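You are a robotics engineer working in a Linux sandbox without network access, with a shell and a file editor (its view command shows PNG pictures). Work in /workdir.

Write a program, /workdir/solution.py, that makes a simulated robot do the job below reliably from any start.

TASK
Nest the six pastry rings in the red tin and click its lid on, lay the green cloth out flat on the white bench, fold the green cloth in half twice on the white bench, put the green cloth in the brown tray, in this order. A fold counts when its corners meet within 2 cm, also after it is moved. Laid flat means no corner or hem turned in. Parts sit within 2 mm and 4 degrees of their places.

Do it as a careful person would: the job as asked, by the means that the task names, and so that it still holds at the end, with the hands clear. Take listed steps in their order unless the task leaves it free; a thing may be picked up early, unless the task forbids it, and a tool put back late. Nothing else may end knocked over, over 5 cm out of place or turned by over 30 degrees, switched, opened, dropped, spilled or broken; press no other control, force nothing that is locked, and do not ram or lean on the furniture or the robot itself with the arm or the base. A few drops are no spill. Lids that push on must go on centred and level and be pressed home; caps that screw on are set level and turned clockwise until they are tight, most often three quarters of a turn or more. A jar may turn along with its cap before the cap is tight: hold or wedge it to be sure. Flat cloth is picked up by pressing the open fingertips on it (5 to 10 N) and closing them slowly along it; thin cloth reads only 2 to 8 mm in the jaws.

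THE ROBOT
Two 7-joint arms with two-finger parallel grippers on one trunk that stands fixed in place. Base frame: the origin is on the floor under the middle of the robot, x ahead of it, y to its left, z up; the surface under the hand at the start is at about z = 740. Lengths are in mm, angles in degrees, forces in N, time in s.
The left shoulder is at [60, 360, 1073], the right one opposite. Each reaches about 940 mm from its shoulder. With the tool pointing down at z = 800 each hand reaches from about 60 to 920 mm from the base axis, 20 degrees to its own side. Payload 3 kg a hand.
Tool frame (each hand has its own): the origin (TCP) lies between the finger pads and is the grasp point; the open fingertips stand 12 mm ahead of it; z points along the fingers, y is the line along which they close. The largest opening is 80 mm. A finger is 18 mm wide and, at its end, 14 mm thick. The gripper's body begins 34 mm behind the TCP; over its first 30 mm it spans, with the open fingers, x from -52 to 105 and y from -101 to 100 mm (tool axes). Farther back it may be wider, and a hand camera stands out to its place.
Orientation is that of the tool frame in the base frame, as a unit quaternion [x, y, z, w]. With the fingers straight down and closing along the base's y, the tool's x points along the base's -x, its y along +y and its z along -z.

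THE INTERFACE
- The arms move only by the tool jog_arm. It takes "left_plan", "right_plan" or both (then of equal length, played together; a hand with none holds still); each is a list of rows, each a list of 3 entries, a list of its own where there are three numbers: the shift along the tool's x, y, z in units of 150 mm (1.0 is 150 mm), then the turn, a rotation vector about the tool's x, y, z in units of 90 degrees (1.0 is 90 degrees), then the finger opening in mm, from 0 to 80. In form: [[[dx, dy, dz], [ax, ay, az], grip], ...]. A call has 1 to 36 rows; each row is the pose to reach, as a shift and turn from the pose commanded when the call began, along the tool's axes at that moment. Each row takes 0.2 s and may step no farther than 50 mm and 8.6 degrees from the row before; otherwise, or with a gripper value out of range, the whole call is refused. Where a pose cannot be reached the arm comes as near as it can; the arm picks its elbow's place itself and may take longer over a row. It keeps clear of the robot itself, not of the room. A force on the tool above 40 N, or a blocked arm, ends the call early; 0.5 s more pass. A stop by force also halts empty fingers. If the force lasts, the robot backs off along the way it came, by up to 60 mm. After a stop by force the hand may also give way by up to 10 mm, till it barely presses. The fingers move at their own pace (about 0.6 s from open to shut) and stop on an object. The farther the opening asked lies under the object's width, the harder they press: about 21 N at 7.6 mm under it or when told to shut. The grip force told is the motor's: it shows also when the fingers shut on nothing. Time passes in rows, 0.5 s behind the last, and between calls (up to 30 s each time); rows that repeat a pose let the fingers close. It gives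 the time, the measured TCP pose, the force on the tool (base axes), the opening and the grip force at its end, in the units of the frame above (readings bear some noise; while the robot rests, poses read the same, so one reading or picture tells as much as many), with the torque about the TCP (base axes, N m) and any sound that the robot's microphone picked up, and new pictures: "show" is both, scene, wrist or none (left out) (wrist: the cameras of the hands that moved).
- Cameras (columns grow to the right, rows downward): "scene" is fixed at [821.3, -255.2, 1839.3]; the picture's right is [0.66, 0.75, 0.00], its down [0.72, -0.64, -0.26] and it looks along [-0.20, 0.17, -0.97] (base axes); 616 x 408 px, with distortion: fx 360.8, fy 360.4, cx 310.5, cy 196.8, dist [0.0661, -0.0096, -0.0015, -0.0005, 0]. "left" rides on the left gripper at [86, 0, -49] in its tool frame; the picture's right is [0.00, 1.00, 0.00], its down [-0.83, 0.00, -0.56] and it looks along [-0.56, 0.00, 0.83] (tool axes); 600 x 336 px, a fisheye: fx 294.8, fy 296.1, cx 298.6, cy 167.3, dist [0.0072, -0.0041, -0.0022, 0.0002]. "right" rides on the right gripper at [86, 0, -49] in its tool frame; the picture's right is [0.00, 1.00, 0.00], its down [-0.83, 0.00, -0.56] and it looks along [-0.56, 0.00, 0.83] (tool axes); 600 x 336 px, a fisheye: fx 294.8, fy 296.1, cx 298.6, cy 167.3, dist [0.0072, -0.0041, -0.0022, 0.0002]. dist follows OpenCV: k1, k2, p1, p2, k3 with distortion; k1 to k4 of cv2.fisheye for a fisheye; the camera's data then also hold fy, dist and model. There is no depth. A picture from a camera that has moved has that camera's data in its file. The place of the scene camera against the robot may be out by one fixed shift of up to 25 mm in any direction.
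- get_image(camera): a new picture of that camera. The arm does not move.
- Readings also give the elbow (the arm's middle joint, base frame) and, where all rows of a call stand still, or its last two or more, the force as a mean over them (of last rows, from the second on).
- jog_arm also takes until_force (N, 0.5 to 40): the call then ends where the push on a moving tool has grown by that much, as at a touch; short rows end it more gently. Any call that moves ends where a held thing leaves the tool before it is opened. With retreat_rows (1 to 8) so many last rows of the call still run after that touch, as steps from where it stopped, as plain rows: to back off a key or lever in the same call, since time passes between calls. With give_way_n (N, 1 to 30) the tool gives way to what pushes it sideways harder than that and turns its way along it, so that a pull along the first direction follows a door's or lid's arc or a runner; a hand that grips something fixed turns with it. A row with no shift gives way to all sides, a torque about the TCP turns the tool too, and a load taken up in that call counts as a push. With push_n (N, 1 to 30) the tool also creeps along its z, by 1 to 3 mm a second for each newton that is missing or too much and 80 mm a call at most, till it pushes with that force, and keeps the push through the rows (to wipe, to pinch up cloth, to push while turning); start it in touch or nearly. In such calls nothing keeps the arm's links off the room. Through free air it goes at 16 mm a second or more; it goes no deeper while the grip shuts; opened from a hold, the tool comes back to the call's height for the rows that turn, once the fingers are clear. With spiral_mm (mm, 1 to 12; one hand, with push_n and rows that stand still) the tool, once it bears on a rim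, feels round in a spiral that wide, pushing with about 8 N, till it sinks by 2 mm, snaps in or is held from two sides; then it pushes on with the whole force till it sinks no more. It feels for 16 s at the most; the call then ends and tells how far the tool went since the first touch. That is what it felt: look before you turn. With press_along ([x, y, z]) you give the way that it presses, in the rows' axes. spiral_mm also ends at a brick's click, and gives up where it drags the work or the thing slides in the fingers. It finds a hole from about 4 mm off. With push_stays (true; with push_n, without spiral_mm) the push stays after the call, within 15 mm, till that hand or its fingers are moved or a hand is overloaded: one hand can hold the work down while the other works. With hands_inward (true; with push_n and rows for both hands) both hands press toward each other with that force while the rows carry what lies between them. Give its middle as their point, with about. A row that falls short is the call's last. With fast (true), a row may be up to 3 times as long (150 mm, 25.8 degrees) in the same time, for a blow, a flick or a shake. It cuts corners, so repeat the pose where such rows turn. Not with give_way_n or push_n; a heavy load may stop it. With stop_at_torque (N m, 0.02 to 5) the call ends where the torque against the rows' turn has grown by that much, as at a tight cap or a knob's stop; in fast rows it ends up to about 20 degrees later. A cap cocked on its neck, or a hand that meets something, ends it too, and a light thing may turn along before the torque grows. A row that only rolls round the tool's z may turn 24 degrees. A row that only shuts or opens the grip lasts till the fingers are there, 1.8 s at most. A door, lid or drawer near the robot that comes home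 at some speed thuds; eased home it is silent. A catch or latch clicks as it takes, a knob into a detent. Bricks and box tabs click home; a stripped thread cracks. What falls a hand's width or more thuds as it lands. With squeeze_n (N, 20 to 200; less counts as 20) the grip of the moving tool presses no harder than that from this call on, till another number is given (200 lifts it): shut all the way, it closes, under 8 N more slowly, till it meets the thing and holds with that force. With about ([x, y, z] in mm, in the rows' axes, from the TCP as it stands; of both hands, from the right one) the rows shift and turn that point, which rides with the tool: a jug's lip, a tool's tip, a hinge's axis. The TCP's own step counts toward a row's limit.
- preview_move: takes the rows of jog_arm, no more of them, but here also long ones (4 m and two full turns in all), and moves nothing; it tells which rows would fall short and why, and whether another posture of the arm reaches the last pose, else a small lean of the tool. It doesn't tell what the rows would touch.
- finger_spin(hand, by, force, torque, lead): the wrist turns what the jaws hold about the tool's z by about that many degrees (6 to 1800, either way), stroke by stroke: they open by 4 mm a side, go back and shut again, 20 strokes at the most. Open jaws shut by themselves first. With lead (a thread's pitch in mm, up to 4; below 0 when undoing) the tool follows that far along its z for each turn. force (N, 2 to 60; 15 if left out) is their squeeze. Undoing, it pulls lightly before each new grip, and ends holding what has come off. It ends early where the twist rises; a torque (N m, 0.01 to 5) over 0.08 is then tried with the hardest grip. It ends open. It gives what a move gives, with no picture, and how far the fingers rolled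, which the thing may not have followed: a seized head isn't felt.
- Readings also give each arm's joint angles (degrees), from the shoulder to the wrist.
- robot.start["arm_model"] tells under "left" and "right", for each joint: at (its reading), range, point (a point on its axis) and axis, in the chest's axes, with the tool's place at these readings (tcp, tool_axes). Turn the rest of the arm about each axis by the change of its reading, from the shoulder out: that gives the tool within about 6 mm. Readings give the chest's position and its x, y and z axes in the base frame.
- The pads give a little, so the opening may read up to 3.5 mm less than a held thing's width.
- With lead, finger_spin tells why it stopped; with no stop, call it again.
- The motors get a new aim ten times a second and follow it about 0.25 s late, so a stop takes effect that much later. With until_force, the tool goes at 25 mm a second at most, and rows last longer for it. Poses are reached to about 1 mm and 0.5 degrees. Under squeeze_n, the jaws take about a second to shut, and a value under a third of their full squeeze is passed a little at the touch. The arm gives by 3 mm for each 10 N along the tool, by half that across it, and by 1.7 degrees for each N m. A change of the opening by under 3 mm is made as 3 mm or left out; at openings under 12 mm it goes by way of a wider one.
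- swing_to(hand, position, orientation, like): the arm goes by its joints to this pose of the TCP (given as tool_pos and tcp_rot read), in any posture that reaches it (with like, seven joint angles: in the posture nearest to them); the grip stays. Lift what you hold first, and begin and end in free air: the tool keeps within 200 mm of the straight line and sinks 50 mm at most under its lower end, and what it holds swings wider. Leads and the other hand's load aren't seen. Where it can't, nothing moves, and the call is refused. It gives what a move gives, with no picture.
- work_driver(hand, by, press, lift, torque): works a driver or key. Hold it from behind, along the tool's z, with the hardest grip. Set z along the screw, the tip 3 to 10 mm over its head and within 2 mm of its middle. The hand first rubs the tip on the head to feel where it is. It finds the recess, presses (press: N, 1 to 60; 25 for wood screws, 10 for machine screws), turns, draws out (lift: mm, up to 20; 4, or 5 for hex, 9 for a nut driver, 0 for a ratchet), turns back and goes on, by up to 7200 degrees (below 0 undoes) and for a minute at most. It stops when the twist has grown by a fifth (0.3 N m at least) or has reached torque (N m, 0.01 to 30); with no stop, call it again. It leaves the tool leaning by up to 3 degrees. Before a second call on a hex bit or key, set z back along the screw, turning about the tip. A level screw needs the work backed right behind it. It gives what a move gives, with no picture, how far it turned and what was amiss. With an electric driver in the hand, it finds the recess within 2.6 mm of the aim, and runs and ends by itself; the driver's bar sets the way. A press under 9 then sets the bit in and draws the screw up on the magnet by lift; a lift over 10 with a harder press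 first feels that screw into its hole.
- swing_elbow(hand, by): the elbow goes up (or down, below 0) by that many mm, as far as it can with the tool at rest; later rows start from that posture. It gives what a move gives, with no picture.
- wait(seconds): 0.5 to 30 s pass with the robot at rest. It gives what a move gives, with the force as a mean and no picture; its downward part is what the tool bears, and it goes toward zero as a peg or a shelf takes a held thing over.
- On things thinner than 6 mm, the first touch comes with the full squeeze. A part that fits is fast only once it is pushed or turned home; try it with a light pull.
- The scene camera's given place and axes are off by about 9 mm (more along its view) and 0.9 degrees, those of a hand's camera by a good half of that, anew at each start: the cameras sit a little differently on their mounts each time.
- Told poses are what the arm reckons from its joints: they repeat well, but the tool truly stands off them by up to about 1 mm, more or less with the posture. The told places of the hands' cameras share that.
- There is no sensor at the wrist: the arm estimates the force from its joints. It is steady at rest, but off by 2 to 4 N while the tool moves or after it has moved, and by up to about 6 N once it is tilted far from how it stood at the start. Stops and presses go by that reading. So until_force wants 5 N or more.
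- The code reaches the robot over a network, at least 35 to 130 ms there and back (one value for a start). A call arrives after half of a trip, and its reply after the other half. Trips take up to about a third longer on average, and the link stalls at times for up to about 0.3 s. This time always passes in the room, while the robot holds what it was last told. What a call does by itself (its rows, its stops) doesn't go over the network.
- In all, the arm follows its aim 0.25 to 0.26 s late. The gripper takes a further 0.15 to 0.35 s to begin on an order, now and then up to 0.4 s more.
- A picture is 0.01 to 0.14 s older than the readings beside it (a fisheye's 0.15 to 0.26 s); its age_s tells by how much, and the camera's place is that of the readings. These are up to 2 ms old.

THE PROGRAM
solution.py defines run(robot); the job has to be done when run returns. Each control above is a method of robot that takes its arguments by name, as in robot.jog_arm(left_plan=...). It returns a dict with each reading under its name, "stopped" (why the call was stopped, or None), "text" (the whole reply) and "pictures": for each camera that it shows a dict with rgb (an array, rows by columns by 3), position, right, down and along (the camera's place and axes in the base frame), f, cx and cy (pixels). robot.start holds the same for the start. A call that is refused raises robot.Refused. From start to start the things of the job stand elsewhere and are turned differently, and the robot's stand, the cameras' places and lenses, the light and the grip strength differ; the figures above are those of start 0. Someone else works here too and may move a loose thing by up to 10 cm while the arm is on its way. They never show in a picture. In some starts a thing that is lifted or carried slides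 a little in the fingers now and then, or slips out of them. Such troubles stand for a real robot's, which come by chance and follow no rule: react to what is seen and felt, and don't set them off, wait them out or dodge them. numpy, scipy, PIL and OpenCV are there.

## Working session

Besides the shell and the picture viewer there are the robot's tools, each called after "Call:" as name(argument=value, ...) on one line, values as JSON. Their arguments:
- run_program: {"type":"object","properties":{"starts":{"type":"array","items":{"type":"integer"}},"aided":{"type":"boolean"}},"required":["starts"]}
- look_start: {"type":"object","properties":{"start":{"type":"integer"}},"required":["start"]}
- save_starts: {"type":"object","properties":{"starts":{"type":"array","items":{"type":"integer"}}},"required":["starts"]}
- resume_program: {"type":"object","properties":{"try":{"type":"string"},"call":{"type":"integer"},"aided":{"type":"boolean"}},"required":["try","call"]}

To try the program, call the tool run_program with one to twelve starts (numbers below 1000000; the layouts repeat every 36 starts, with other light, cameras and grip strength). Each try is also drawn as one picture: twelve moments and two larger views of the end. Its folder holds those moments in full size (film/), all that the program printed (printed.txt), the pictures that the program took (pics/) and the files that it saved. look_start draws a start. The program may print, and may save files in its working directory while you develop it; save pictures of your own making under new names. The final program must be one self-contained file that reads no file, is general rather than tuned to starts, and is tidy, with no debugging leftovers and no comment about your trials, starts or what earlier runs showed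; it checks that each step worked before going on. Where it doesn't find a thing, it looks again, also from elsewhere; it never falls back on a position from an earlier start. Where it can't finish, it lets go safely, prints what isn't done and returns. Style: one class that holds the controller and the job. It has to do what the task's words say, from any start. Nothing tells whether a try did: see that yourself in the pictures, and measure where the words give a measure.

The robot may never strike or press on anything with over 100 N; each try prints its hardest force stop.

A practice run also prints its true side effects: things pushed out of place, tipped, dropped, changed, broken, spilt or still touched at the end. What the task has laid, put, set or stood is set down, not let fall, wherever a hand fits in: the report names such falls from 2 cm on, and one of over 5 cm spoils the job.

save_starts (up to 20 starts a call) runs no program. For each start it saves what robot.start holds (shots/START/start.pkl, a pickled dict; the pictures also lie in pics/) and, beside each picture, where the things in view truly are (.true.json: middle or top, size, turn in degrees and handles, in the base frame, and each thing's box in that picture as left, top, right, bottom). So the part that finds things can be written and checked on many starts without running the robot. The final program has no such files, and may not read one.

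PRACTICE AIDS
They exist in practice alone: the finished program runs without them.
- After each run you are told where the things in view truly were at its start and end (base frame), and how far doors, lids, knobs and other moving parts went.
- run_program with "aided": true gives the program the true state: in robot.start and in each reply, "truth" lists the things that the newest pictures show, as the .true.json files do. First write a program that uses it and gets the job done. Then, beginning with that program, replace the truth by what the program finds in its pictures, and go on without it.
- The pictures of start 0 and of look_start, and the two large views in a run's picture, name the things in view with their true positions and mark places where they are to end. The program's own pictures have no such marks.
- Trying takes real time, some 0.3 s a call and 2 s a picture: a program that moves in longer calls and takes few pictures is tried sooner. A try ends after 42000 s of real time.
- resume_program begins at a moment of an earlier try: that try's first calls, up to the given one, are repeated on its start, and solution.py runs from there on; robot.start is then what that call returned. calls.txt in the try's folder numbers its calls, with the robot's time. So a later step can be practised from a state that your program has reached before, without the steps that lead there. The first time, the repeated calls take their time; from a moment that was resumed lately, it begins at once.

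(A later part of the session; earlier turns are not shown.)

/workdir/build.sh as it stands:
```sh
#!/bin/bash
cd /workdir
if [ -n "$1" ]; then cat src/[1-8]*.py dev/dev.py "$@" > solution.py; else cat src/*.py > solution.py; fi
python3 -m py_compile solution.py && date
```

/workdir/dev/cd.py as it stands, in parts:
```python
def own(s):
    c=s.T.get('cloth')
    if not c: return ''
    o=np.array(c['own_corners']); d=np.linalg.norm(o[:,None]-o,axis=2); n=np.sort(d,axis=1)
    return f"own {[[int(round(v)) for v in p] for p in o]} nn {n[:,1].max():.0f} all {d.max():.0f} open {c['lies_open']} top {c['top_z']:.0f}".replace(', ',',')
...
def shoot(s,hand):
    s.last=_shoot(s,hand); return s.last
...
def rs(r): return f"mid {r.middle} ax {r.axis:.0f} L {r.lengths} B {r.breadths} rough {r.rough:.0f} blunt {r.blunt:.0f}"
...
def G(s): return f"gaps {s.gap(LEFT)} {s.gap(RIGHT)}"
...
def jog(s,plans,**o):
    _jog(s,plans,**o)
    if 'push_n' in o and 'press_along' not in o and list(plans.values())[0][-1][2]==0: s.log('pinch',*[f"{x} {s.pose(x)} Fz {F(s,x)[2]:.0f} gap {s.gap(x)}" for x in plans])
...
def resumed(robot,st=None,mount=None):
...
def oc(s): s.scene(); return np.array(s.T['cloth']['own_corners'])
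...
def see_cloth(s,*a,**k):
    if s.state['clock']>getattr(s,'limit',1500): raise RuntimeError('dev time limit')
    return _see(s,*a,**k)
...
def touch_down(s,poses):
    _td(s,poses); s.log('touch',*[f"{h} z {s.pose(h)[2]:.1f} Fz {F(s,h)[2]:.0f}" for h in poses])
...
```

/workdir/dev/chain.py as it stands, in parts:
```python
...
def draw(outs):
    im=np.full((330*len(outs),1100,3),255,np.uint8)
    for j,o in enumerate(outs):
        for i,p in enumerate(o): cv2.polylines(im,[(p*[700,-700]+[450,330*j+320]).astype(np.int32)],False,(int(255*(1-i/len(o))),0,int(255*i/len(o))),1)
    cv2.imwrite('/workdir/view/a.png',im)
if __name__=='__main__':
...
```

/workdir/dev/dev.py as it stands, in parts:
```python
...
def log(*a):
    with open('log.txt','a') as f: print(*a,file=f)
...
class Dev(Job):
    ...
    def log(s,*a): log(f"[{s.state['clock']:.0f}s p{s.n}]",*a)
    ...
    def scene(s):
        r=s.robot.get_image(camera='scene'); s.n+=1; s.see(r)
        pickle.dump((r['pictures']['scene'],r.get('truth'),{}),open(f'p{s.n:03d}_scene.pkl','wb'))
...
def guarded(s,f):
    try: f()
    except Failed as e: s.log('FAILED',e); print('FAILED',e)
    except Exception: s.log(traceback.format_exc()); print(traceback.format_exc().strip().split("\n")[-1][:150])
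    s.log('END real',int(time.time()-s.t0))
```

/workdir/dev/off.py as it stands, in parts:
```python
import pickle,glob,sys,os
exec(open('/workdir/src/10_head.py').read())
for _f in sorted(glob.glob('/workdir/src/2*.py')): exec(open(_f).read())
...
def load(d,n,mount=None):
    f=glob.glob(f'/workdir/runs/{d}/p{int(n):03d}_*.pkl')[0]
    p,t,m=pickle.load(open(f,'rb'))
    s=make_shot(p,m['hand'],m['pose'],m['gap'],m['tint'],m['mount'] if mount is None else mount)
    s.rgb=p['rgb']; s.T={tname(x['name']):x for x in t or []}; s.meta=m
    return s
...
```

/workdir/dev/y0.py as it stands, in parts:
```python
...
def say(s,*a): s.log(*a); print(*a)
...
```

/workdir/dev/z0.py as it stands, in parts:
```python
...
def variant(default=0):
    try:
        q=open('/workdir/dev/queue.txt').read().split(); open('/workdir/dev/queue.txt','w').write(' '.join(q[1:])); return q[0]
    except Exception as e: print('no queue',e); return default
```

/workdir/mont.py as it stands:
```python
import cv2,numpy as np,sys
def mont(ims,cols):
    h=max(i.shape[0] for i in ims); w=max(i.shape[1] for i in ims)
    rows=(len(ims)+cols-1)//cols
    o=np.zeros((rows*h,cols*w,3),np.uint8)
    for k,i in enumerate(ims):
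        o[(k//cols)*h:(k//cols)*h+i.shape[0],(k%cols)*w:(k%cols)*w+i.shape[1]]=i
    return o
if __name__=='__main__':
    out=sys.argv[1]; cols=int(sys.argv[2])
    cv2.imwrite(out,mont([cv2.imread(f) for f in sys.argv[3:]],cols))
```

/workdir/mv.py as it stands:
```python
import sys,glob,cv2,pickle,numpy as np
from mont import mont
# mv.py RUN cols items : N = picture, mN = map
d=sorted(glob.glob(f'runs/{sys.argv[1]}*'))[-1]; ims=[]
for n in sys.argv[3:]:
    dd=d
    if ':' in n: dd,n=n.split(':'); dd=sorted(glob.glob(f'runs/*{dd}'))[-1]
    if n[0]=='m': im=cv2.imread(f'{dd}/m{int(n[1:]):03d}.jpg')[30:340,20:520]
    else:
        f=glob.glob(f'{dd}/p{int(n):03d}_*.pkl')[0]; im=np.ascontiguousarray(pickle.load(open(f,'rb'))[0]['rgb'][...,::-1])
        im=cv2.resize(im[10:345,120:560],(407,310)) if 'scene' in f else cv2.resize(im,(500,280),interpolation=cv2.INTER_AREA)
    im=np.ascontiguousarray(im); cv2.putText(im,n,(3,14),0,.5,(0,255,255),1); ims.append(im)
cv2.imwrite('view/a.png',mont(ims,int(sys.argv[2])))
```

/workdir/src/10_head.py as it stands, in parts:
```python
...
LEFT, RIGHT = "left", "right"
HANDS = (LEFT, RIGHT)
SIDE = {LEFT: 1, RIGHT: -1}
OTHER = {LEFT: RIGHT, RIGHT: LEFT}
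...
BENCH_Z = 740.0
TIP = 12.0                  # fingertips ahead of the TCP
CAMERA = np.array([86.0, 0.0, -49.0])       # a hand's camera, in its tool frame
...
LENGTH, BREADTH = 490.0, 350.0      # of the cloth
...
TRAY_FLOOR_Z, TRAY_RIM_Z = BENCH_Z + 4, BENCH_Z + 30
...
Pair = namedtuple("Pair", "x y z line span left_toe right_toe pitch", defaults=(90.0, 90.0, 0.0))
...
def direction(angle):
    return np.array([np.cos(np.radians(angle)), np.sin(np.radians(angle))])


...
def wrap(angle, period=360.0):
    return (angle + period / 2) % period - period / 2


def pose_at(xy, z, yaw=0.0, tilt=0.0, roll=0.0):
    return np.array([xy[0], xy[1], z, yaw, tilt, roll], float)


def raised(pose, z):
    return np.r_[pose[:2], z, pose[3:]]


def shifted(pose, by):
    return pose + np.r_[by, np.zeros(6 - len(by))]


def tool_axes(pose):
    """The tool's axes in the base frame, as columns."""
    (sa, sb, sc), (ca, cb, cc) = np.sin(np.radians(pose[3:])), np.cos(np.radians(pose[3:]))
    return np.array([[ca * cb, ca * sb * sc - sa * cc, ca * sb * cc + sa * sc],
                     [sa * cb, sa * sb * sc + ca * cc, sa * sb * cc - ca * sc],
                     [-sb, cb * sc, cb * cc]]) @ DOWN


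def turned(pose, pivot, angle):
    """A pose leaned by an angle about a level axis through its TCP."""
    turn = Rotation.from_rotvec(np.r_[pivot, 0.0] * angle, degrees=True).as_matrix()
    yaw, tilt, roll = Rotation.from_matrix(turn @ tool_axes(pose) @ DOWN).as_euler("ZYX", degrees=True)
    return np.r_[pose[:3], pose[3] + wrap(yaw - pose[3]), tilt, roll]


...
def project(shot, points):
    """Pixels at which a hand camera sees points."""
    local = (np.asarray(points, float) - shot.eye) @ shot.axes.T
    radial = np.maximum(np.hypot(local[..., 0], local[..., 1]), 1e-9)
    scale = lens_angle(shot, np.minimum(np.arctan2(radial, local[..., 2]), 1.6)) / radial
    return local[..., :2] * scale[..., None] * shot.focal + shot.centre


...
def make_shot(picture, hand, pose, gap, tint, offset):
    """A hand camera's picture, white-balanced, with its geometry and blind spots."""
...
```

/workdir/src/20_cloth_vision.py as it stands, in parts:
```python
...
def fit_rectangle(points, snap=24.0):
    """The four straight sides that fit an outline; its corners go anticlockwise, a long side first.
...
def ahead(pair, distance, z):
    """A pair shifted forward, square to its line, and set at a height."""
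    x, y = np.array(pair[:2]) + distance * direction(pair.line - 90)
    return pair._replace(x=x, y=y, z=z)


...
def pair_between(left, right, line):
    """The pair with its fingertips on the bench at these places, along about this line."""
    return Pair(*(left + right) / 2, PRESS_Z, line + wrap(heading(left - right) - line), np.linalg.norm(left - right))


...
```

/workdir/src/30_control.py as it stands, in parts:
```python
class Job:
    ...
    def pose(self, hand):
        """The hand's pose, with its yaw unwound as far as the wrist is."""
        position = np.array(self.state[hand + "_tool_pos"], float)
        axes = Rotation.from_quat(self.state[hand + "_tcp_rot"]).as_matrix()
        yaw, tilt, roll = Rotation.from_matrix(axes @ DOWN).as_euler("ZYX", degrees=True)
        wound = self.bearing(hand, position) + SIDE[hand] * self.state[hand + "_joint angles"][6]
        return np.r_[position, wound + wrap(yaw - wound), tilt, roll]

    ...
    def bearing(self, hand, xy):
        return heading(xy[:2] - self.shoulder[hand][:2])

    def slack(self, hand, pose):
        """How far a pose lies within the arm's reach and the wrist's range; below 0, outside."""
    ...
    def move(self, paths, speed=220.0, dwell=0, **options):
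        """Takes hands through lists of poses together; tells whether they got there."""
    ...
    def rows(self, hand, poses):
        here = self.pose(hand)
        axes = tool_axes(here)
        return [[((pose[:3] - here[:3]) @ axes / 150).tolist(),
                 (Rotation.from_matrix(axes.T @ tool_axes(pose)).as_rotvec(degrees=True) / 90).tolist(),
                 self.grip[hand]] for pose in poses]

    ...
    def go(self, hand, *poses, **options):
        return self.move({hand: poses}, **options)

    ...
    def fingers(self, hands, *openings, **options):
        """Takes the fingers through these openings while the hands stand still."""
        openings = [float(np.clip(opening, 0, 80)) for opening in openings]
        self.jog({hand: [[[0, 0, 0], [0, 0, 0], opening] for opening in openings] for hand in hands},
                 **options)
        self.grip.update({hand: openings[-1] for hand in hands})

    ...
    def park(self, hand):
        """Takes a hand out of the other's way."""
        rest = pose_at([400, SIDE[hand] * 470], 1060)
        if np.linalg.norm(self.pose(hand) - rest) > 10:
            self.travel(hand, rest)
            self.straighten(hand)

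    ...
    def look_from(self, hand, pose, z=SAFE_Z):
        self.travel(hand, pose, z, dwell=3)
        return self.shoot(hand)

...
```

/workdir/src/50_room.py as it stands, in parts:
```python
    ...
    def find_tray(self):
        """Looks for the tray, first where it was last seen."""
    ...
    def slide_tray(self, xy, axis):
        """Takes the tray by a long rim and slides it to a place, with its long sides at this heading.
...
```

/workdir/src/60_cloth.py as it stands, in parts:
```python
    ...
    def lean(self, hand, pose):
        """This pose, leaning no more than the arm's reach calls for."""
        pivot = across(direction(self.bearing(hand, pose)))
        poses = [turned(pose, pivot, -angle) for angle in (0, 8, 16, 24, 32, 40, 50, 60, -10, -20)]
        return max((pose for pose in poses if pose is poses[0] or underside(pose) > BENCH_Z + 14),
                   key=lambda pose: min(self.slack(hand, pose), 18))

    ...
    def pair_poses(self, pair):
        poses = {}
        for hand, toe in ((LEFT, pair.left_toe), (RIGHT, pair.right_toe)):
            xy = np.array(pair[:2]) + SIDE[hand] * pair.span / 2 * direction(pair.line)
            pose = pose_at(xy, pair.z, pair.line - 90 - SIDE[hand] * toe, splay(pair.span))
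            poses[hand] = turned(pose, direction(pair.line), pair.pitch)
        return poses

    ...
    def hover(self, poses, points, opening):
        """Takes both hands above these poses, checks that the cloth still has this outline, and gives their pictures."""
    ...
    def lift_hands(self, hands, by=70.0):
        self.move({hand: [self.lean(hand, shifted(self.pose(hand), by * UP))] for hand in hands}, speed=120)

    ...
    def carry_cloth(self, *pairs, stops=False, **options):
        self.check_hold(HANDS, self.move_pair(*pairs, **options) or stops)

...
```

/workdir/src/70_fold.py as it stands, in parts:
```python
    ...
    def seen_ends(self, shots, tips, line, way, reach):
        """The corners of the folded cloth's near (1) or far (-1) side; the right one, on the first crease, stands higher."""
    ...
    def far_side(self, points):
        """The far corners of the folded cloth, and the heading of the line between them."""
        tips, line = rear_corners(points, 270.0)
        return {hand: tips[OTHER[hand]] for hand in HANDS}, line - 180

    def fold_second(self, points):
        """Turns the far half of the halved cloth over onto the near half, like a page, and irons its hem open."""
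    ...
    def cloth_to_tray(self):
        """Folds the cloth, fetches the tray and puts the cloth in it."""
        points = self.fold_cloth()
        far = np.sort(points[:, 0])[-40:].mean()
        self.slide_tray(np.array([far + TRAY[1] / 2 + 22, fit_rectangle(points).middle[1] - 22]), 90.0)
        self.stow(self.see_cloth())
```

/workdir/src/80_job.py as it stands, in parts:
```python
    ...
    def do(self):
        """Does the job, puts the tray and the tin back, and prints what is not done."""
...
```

```bash
cd /workdir
cat > dev/g0.py <<'E'
def corner_views(s,tag,hand,tip,yaw0,views):
    s.park(OTHER[hand]); s.grip[hand]=80.; ns=[]
    for dy,tilt,z,d in views:
        yaw=yaw0+dy; m=s.bearing(hand,tip)-SIDE[hand]*45; yaw=m+wrap(yaw-m)
        p=pose_at(tip,z,yaw,tilt); p[:2]-=(tool_axes(p)@CAMERA)[:2]+d*direction(yaw)
        if s.slack(hand,p)<5: ns.append(0); continue
        ns.append(s.look_from(hand,p,z=808).n)
    s.go(hand,s.lean(hand,raised(s.pose(hand),860)))
    s.log('VIEWS',tag,hand,ns,tip,round(yaw0))
def stack(s):
    o=oc(s); d=np.linalg.norm(o[:,None]-o,axis=2); r=o[np.argsort(o[:,2])]
    k=[[round(q[0]-r[0,0]),round(q[1]-r[0,1]),round(q[2]-BENCH_Z)] for q in o]
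    return f"{k} at {r[0,:2].round()} nn {np.sort(d,axis=1)[:,1].max():.0f} all {d.max():.0f} top {s.T['cloth']['top_z']-BENCH_Z:.0f}".replace(', ',',')
def pairs(s):
    o=oc(s); d=np.linalg.norm(o[:,None]-o,axis=2)+np.eye(4)*999; a=int(np.argmax(o[:,0])); b=int(np.argmin(o[:,0])); out=[]
    for i in (a,b):
        j=int(d[i].argmin()); lo,hi=sorted((i,j),key=lambda k:o[k,2]); out.append(f"{o[lo,:2].round()} T-L {(o[hi]-o[lo]).round()} own{lo}")
    return ' '.join(out)+f" nn {d.min(axis=1).max():.0f}"
def mark(s,*a):
    s.log('MARK',*a)
    if getattr(s,'loud',0): print(f"[{s.state['clock']:.0f}]",*a)
V2=[(0,-12,800,85),(45,-12,800,85),(-45,-12,800,85),(0,25,815,10)]
def after(name,f):
    g=getattr(Dev,name)
    def h(s,*a,**k):
        r=g(s,*a,**k)
        if s.T: f(s,a,r)
        return r
    setattr(Dev,name,h)
def f2(s,a,r):
    mark(s,'fold2',stack(s)); o=oc(s); corner_views(s,'f2',LEFT,np.median(o[:,:2],axis=0),-45,V2)
after('spread',lambda s,a,r:(s.scene(),mark(s,'flat',own(s))))
after('fold_first',lambda s,a,r:mark(s,'fold1',pairs(s)))
after('fold_second',f2)
after('iron',lambda s,a,r:len(a[0])==2 and s.log('  ironed',stack(s)))
after('seen_ends',lambda s,a,r:s.log('  ends',r[LEFT],r[RIGHT],G(s),stack(s)))
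after('stow',lambda s,a,r:mark(s,'stowed',stack(s)))
after('make_room',lambda s,a,r:s.log('MOUNT',[np.round(s.mount[h],2).tolist() for h in HANDS]))
_lf=lies_folded
def lies_folded(p,n):
    r=_lf(p,n); log('   lies_folded',n,r,rs(fit_rectangle(p,snap=0))); return r
def whole(s):
    s.do(); s.scene()
    if s.T: mark(s,'end',stack(s)); print('end',stack(s))
E
cat > dev/g1.py <<'E'
def exp(s):
    s.loud=1; s.fold_second(s.see_cloth()); pts=s.see_cloth(); lies_folded(pts,2); s.fold_cloth=lambda:pts
    s.cloth_to_tray(); s.slide_tray(*s.tray_home); mark(s,'home',stack(s))
def run(robot):
    s=resumed(robot,27); guarded(s,lambda:exp(s))
E
./build.sh dev/cd.py dev/g0.py dev/g1.py
```

```text
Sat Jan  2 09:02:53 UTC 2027
```

Call:
resume_program(try="082_start27", call=421, aided=true)

```text
start 27: the program ran to its end; ended at 961 s after 95 calls; force stops 0; side effects: none; picture: runs/091_start27/film.png
truly, at the start (base frame, mm): red tin middle [520.0, 266.0, 750.0], turned -20.0 degrees; purple pastry ring middle [623.0, 287.0, 755.0], turned 5.0 degrees; green pastry ring middle [376.0, 263.0, 755.0], turned -68.0 degrees; yellow pastry ring middle [446.0, 399.0, 755.0], turned -130.0 degrees; orange pastry ring middle [666.0, 416.0, 755.0], turned 42.0 degrees; pink pastry ring middle [537.0, 479.0, 755.0], turned 57.0 degrees; teal pastry ring middle [602.0, 146.0, 755.0], turned 48.0 degrees; red tin lid middle [747.0, 204.0, 764.0], turned -171.0 degrees; green cloth middle [585.0, -75.0, 760.0], its own corners [[497.0, 20.0, 741.0], [618.0, -23.0, 741.0], [642.0, -65.0, 760.0], [501.0, -171.0, 742.0]], 22% lying open; white bench top [660.0, -10.0, 740.0], turned -90.0 degrees; shift tray top [520.0, -410.0, 744.0], turned -90.0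 degrees; brown tray middle [520.0, -410.0, 755.0], turned -90.0 degrees
truly, at the end (base frame, mm): red tin middle [523.0, 465.0, 750.0], turned -26.0 degrees; red tin lid middle [523.0, 465.0, 774.0], turned -176.0 degrees; green cloth middle [514.0, -389.0, 749.0], its own corners [[642.0, -334.0, 753.0], [616.0, -288.0, 768.0], [611.0, -291.0, 764.0], [626.0, -295.0, 755.0]], 27% lying open; white bench top [660.0, -10.0, 740.0], turned -90.0 degrees; shift tray top [521.0, -410.0, 744.0], turned -90.0 degrees; brown tray middle [521.0, -410.0, 755.0], turned -90.0 degrees
[847] fold2 [[18,4,14],[0,0,1],[0,-3,3],[1,7,5]] at [425. 201.] nn 19 all 23 top 17
[931] stowed [[0,0,14],[-45,-26,31],[-42,-32,27],[-40,-16,16]] at [675. 174.] nn 43 all 55 top 31
[961] home [[0,0,13],[-26,46,28],[-31,43,24],[-16,39,15]] at [ 642. -334.] nn 42 all 55 top 29
```

```bash
cd /workdir && cut -c1-220 runs/091_start27/log.txt | grep -v '^      '; ls runs/091_start27/film; python3 - <<'E'
import json
E
```

```text
[774s p2] cloth_outline area 84 (428,-26 a88 b4) (795,-49 a81 b3) (796,183 a91 b4) (440,205 a91 b2)
   corner p3 left [797.9 184.2] moved [1.8 1.1] true-seen [-2.9 -0.2] z742 a96
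   corner p4 right [789.8 -45.3] moved [-4.9  4.1] true-seen [  5.2 229.3] z742 a82
[782s p5]   ends [797.9 184.2] [789.8 -45.3] gaps 64.0 63.8 [[355,-23,2],[0,0,1],[6,-5,8],[349,-22,7]] at [440. 207.] nn 10 all 356 top 25
[788s p5] touch left z 757.7 Fz 1 right z 756.3 Fz 3
[794s p5] pinch left [722.  169.5 756.9 -93.8  -7.9   0.4] Fz 11 gap 5.3 right [715.6 -21.5 756.1  86.4  -8.1  -0.2] Fz 10 gap 4.4
   corner p6 left [431.2 202.9] moved [-8.6 -1.9] true-seen [-3.2 -1.9] z741 a92
   corner p7 right [417. -25.] moved [-11.3   0.9] true-seen [ 17. 222.] z748 a55
[798s p8]   ends [431.2 202.9] [417. -25.] gaps 4.6 4.2 [[140,-7,14],[0,0,1],[6,-4,8],[132,-2,23]] at [428. 201.] nn 13 all 141 top 64
   corner p9 left [435.1 207.1] moved [3.9 4.1] true-seen [-4.1 -6.1] z749 a90
   corner p10 right NOT FOUND near [417. -25.]
[800s p11]   ends [435.1 207.1] [420.8 -20.9] gaps 4.6 4.2 [[104,-10,8],[0,0,1],[3,-4,9],[94,-5,11]] at [428. 205.] nn 12 all 105 top 50
[821s p11] touch left z 759.6 Fz 1 right z 759.7 Fz 2
[828s p12]   ironed [[70,-6,25],[0,0,1],[2,-3,8],[1,4,9]] at [424. 203.] nn 70 all 74 top 34
[835s p12] touch left z 759.4 Fz -0 right z 757.6 Fz 2
[847s p13]   ironed [[18,4,14],[0,0,1],[0,-3,3],[1,7,5]] at [425. 201.] nn 19 all 23 top 17
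[847s p13] fold_second 
[847s p14] MARK fold2 [[18,4,14],[0,0,1],[0,-3,3],[1,7,5]] at [425. 201.] nn 19 all 23 top 17
[870s p19] VIEWS f2 left [16, 17, 18, 19] [425.5 203. ] -45
[877s p20] cloth_outline area 44 (411,-43 a105 b3) (581,-53 a94 b3) (602,189 a85 b7) (425,209 a88 b2)
   lies_folded 2 True mid [504.5  76.4] ax 85 L [245.7 250.1] B [178.5 181.5] rough 7 blunt 9
[881s p21] find_tray mid [ 518.6 -412.7] ax -0 L [319.  316.2] B [247.8 248.5] rough 6 blunt 10 true [520.0, -410.0, 755.0]
[902s p22] find_tray mid [743.1  52. ] ax 90 L [316.1 316.7] B [251.9 251.4] rough 9 blunt 13 true [748.0, 53.0, 755.0]
[902s p22] slide_tray 
[905s p23] cloth_outline area 44 (411,-45 a100 b2) (582,-54 a89 b4) (602,189 a86 b7) (425,208 a89 b4)
   corner p24 left [603.2 187.1] moved [-2.2 -5.7] true-seen [-160.2   17.9] z754 a86
   corner p25 right [571.  -49.5] moved [-11.2   4.7] true-seen [-128.   254.5] z754 a85
[913s p26]   ends [603.2 187.1] [571.  -49.5] gaps 36.1 36.3 [[18,4,14],[0,0,1],[0,-3,3],[1,7,5]] at [425. 201.] nn 19 all 23 top 17
[916s p26] touch left z 773.4 Fz 2 right z 772.2 Fz 0
[920s p26] pinch left [571.1 151.4 759.3 -95.4 -11.6 -11.2] Fz 8 gap 2.2 right [549.4  -7.1 757.3  80.2 -11.8  11. ] Fz 10 gap 5.1
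[931s p26] stow 
[931s p27] MARK stowed [[0,0,14],[-45,-26,31],[-42,-32,27],[-40,-16,16]] at [675. 174.] nn 43 all 55 top 31
[940s p28] find_tray mid [746.   51.2] ax 89 L [315.7 316.4] B [252.5 252.4] rough 9 blunt 13 true [751.0, 52.0, 755.0]
[961s p29] find_tray mid [ 520. -413.] ax -0 L [318.9 315.6] B [244.4 248.3] rough 61 blunt 10 true [521.0, -410.0, 755.0]
[961s p29] slide_tray 
[961s p30] MARK home [[0,0,13],[-26,46,28],[-31,43,24],[-16,39,15]] at [ 642. -334.] nn 42 all 55 top 29
[961s p30] END real 859
00_772s.png
01_773s.png
02_783s.png
03_801s.png
04_829s.png
05_847s.png
06_847s.png
07_847s.png
08_895s.png
09_931s.png
10_961s.png
11_961s.png
```

View /workdir/runs/091_start27/film.png

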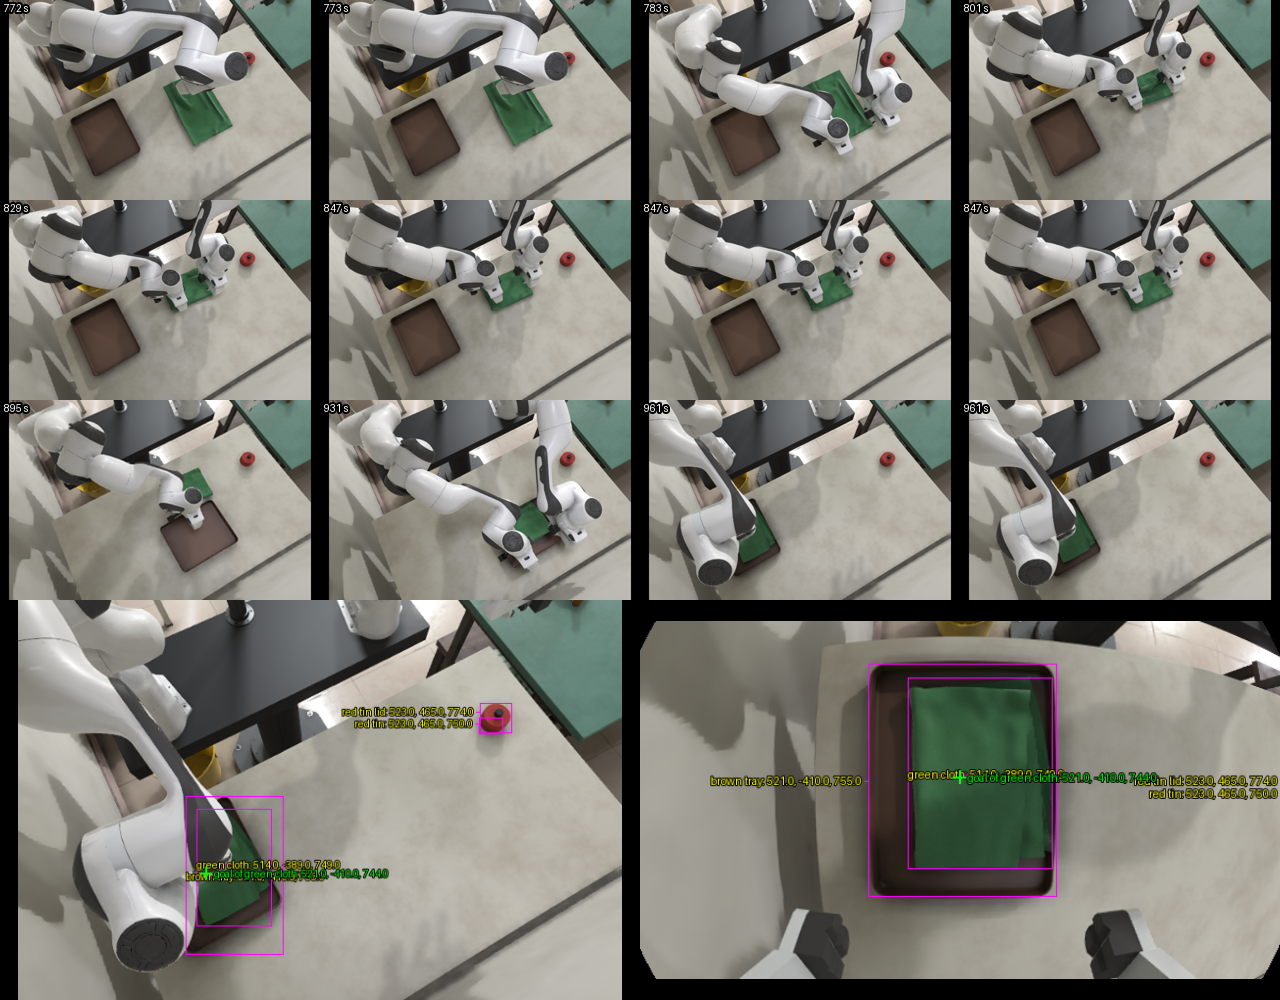

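```bash
cd /workdir && cat > mc.py <<'E'
import sys,glob,cv2,pickle,numpy as np
from mont import mont
# mc.py cols half RUN_startS:N,N ... : bright crops round the true corners
exec(open('src/10_head.py').read())
ims=[]; half=int(sys.argv[2])
for it in sys.argv[3:]:
    d,ns=it.split(':')
    for n in ns.split(','):
        if n=='0': continue
        pic,truth,x=pickle.load(open(glob.glob(f'runs/{d}/p{int(n):03d}_*.pkl')[0],'rb'))
        shot=make_shot(pic,x['hand'],x['pose'],x['gap'],x['tint'],x['mount'])
        o=np.array([t for t in truth if 'cloth' in t['name']][0]['own_corners']); px=project(shot,o); c=np.median(px,axis=0)
        k=400/(2*half); M=np.array([[k,0,200-k*c[0]],[0,k,170-k*c[1]]])
        im=cv2.warpAffine(np.ascontiguousarray(pic['rgb'][...,::-1]),M,(400,300),flags=cv2.INTER_CUBIC)
        g=im.astype(np.float32); m=np.median(g[60:170,150:250,1]); im=np.clip(g*150/m,0,255).astype(np.uint8)
        for q in px: cv2.circle(im,tuple(int(v) for v in M@np.r_[q,1]),2,(0,0,255),-1)
        cv2.putText(im,f'{d[-2:]}:{n}',(3,14),0,.5,(0,0,255),1); ims.append(im)
cv2.imwrite('view/a.png',mont(ims,int(sys.argv[1])))
E
python3 mc.py 4 110 091_start27:16,17,18,19 091_start27:6,9,24,28
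```

```text
(no output)
```

View /workdir/view/a.png

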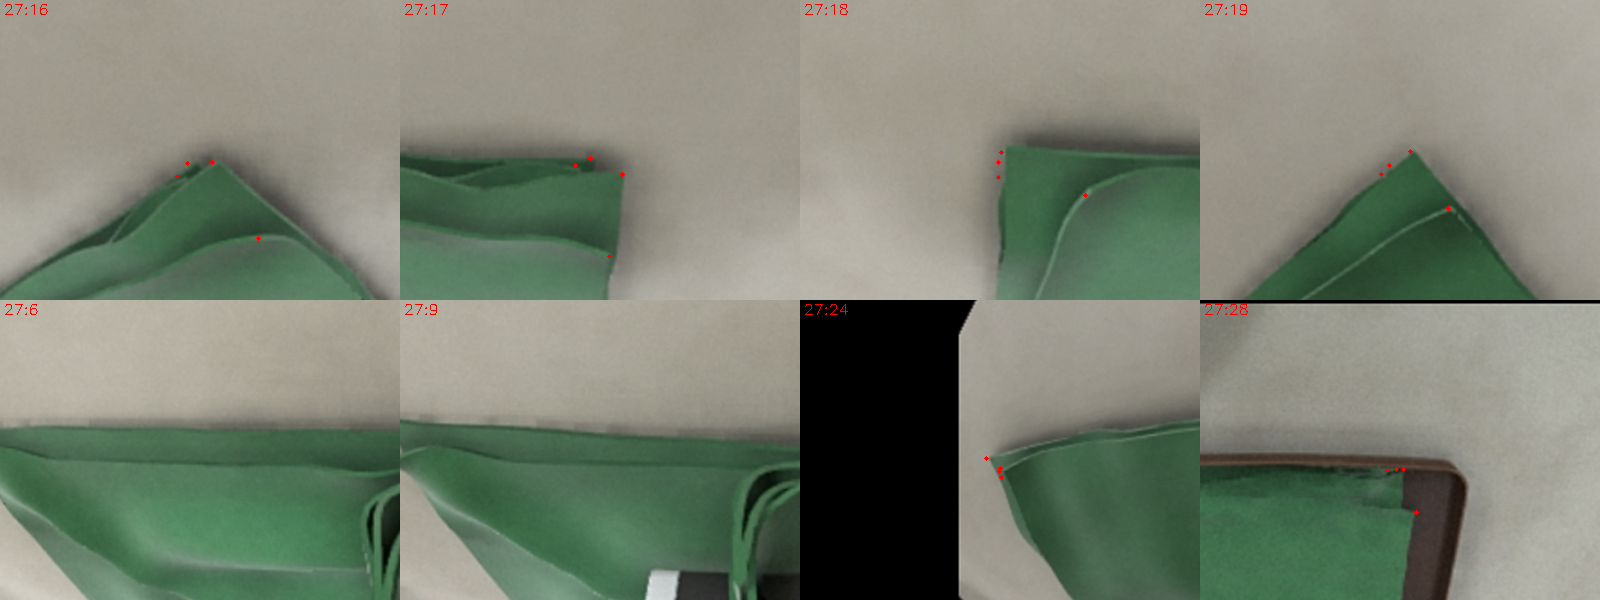

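```bash
cd /workdir && python3 mv.py 091 3 6 7 9 10 24 25 && cp view/a.png view/b.png && python3 - <<'E'
import cv2,numpy as np
ims=[cv2.resize(cv2.imread(f'/workdir/runs/091_start27/m{n:03d}.jpg')[140:300,130:330],None,fx=2.5,fy=2.1) for n in (6,9,10)]
a=cv2.imread('/workdir/view/b.png'); b=np.hstack(ims); b=cv2.resize(b,(a.shape[1],b.shape[0]))
cv2.imwrite('/workdir/view/a.png',np.vstack([a,b]))
E
```

```text
(no output)
```

View /workdir/view/a.png

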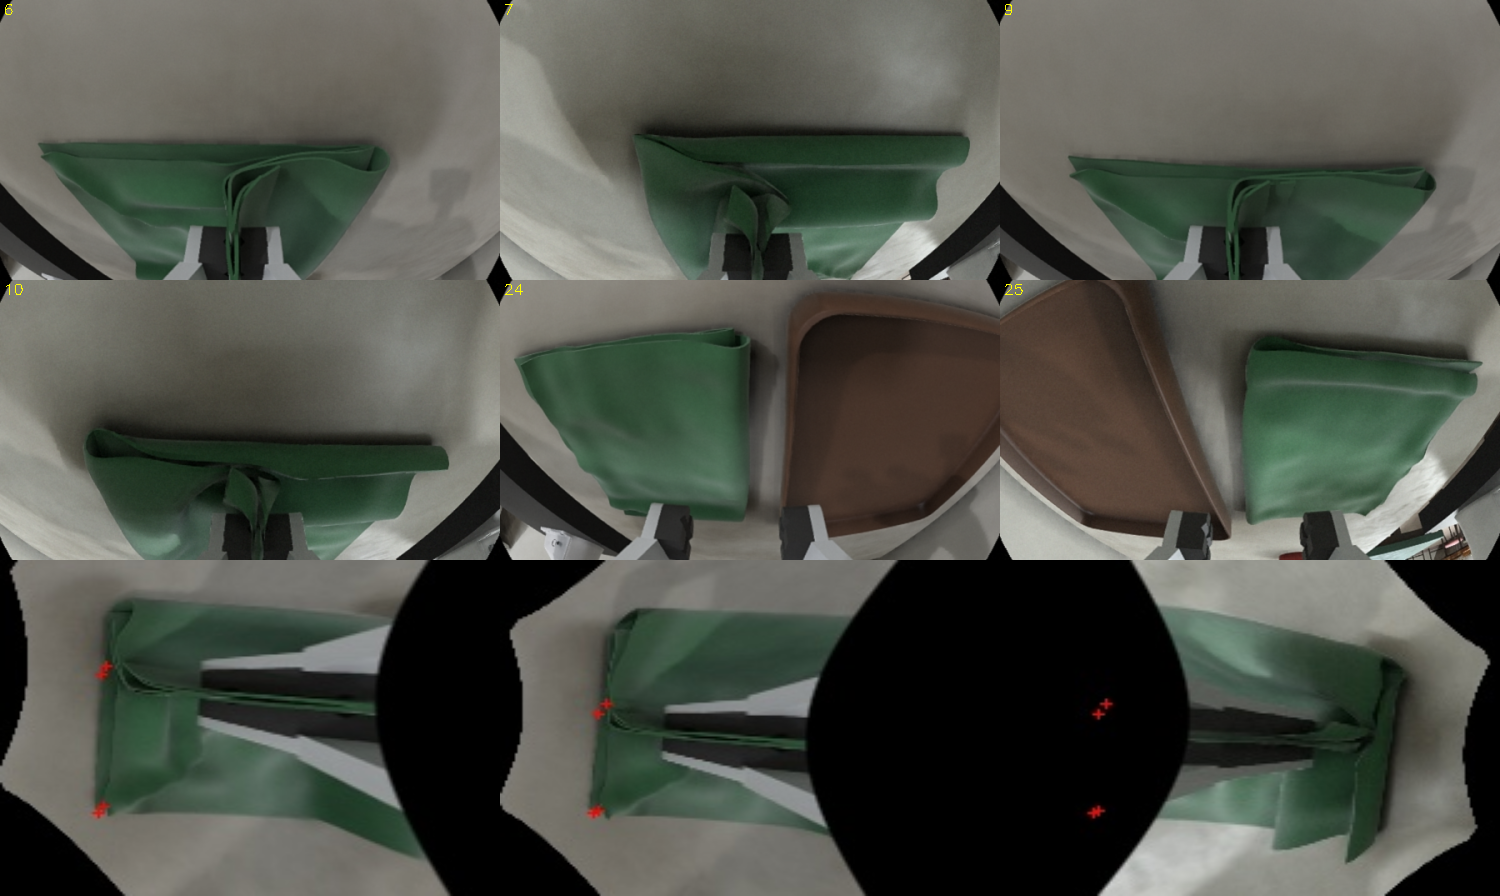

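```bash
cd /workdir && grep -n -E ' 90[2-6]\.[0-9] s' runs/091_start27/calls.txt; cat > dev/g2.py <<'E'
def scoop(s,tips,line,op,inside,pitches,side=35,force=10.):
    back=-direction(line-90); c=pair_between(tips[LEFT],tips[RIGHT],line); c=c._replace(span=c.span-2*side,pitch=pitches[0])
    ps=s.pair_poses(ahead(c,op/2-inside-TIP*np.sin(np.radians(pitches[0]))*-1,0)); s.touch_down(ps)
    gaps=[op]*3+list(np.linspace(op,0,int(op/4)+2))+[0,0]; pit=np.interp(gaps,[6,op],pitches[::-1])
    def plan(h):
        here=s.pose(h); out=[]
        for g,b,p in zip(gaps,[op]*4+gaps[3:],pit):
            q=turned(here,direction(line),p-pitches[0])
            pin=lambda q,g: q[:3]+tool_axes(q)@[0,np.sign(tool_axes(q)[:2,1]@back)*max(g,4)/2,TIP]
            q[:3]+=pin(here,op)-pin(q,b); r=s.rows(h,[q])[0]; r[2]=float(g); out.append(r)
        return out
    s.jog({h:plan(h) for h in HANDS},push_n=force); s.grip={h:0. for h in HANDS}
    say(s,'scoop',G(s),s.state['stopped'],stack(s),s.shoot(LEFT).n,s.shoot(RIGHT).n)
    return ahead(c,-inside,0)._replace(pitch=0)
def stow2(s,op,inside,pitches):
    s.find_tray(); pts=s.see_cloth(); tips,line=s.far_side(pts); c=pair_between(tips[LEFT],tips[RIGHT],line)
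    shots=s.hover(s.pair_poses(c._replace(span=c.span-70)),pts,op); tips=s.seen_ends(shots,tips,line,-1,25)
    grasp=scoop(s,tips,line,op,inside,pitches)
    s.carry_cloth(ahead(grasp,8,TRAY_RIM_Z+32),speed=60); say(s,'lift',G(s),stack(s),s.shoot(LEFT).n)
    end=ahead(Pair(*s.tray.middle,0.,s.tray.axis,grasp.span),BREADTH/4-inside+4,0)
    s.carry_cloth(ahead(end,-120,TRAY_RIM_Z+32),speed=70); say(s,'mid',stack(s),s.shoot(LEFT).n)
    s.carry_cloth(ahead(end,-50,TRAY_RIM_Z+20),ahead(end,0,TRAY_RIM_Z+6),speed=70,dwell=2); say(s,'in',stack(s),s.shoot(LEFT).n)
    s.fingers(HANDS,14,26,26); s.move({h:[shifted(s.pose(h),np.r_[12*direction(end.line-90),8])] for h in HANDS},speed=40); s.lift_hands(HANDS)
    say(s,'end',stack(s),s.shoot(LEFT).n)
def a(s): stow2(s,42.,24.,(5.,5.))
def b(s): stow2(s,42.,24.,(4.,15.))
def c(s): stow2(s,48.,31.,(4.,15.))
def run(robot):
    s=resumed(robot,27); k=variant('a'); print(k); guarded(s,lambda:globals()[k](s))
E
./build.sh dev/cd.py dev/y0.py dev/z0.py dev/g0.py dev/g2.py; echo "a b" > dev/queue.txt
```

```text
485:485 902.5 s jog_arm
486:486 902.6 s get_image
487:487 904.6 s jog_arm
488:488 904.7 s get_image
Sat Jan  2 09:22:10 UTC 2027
```

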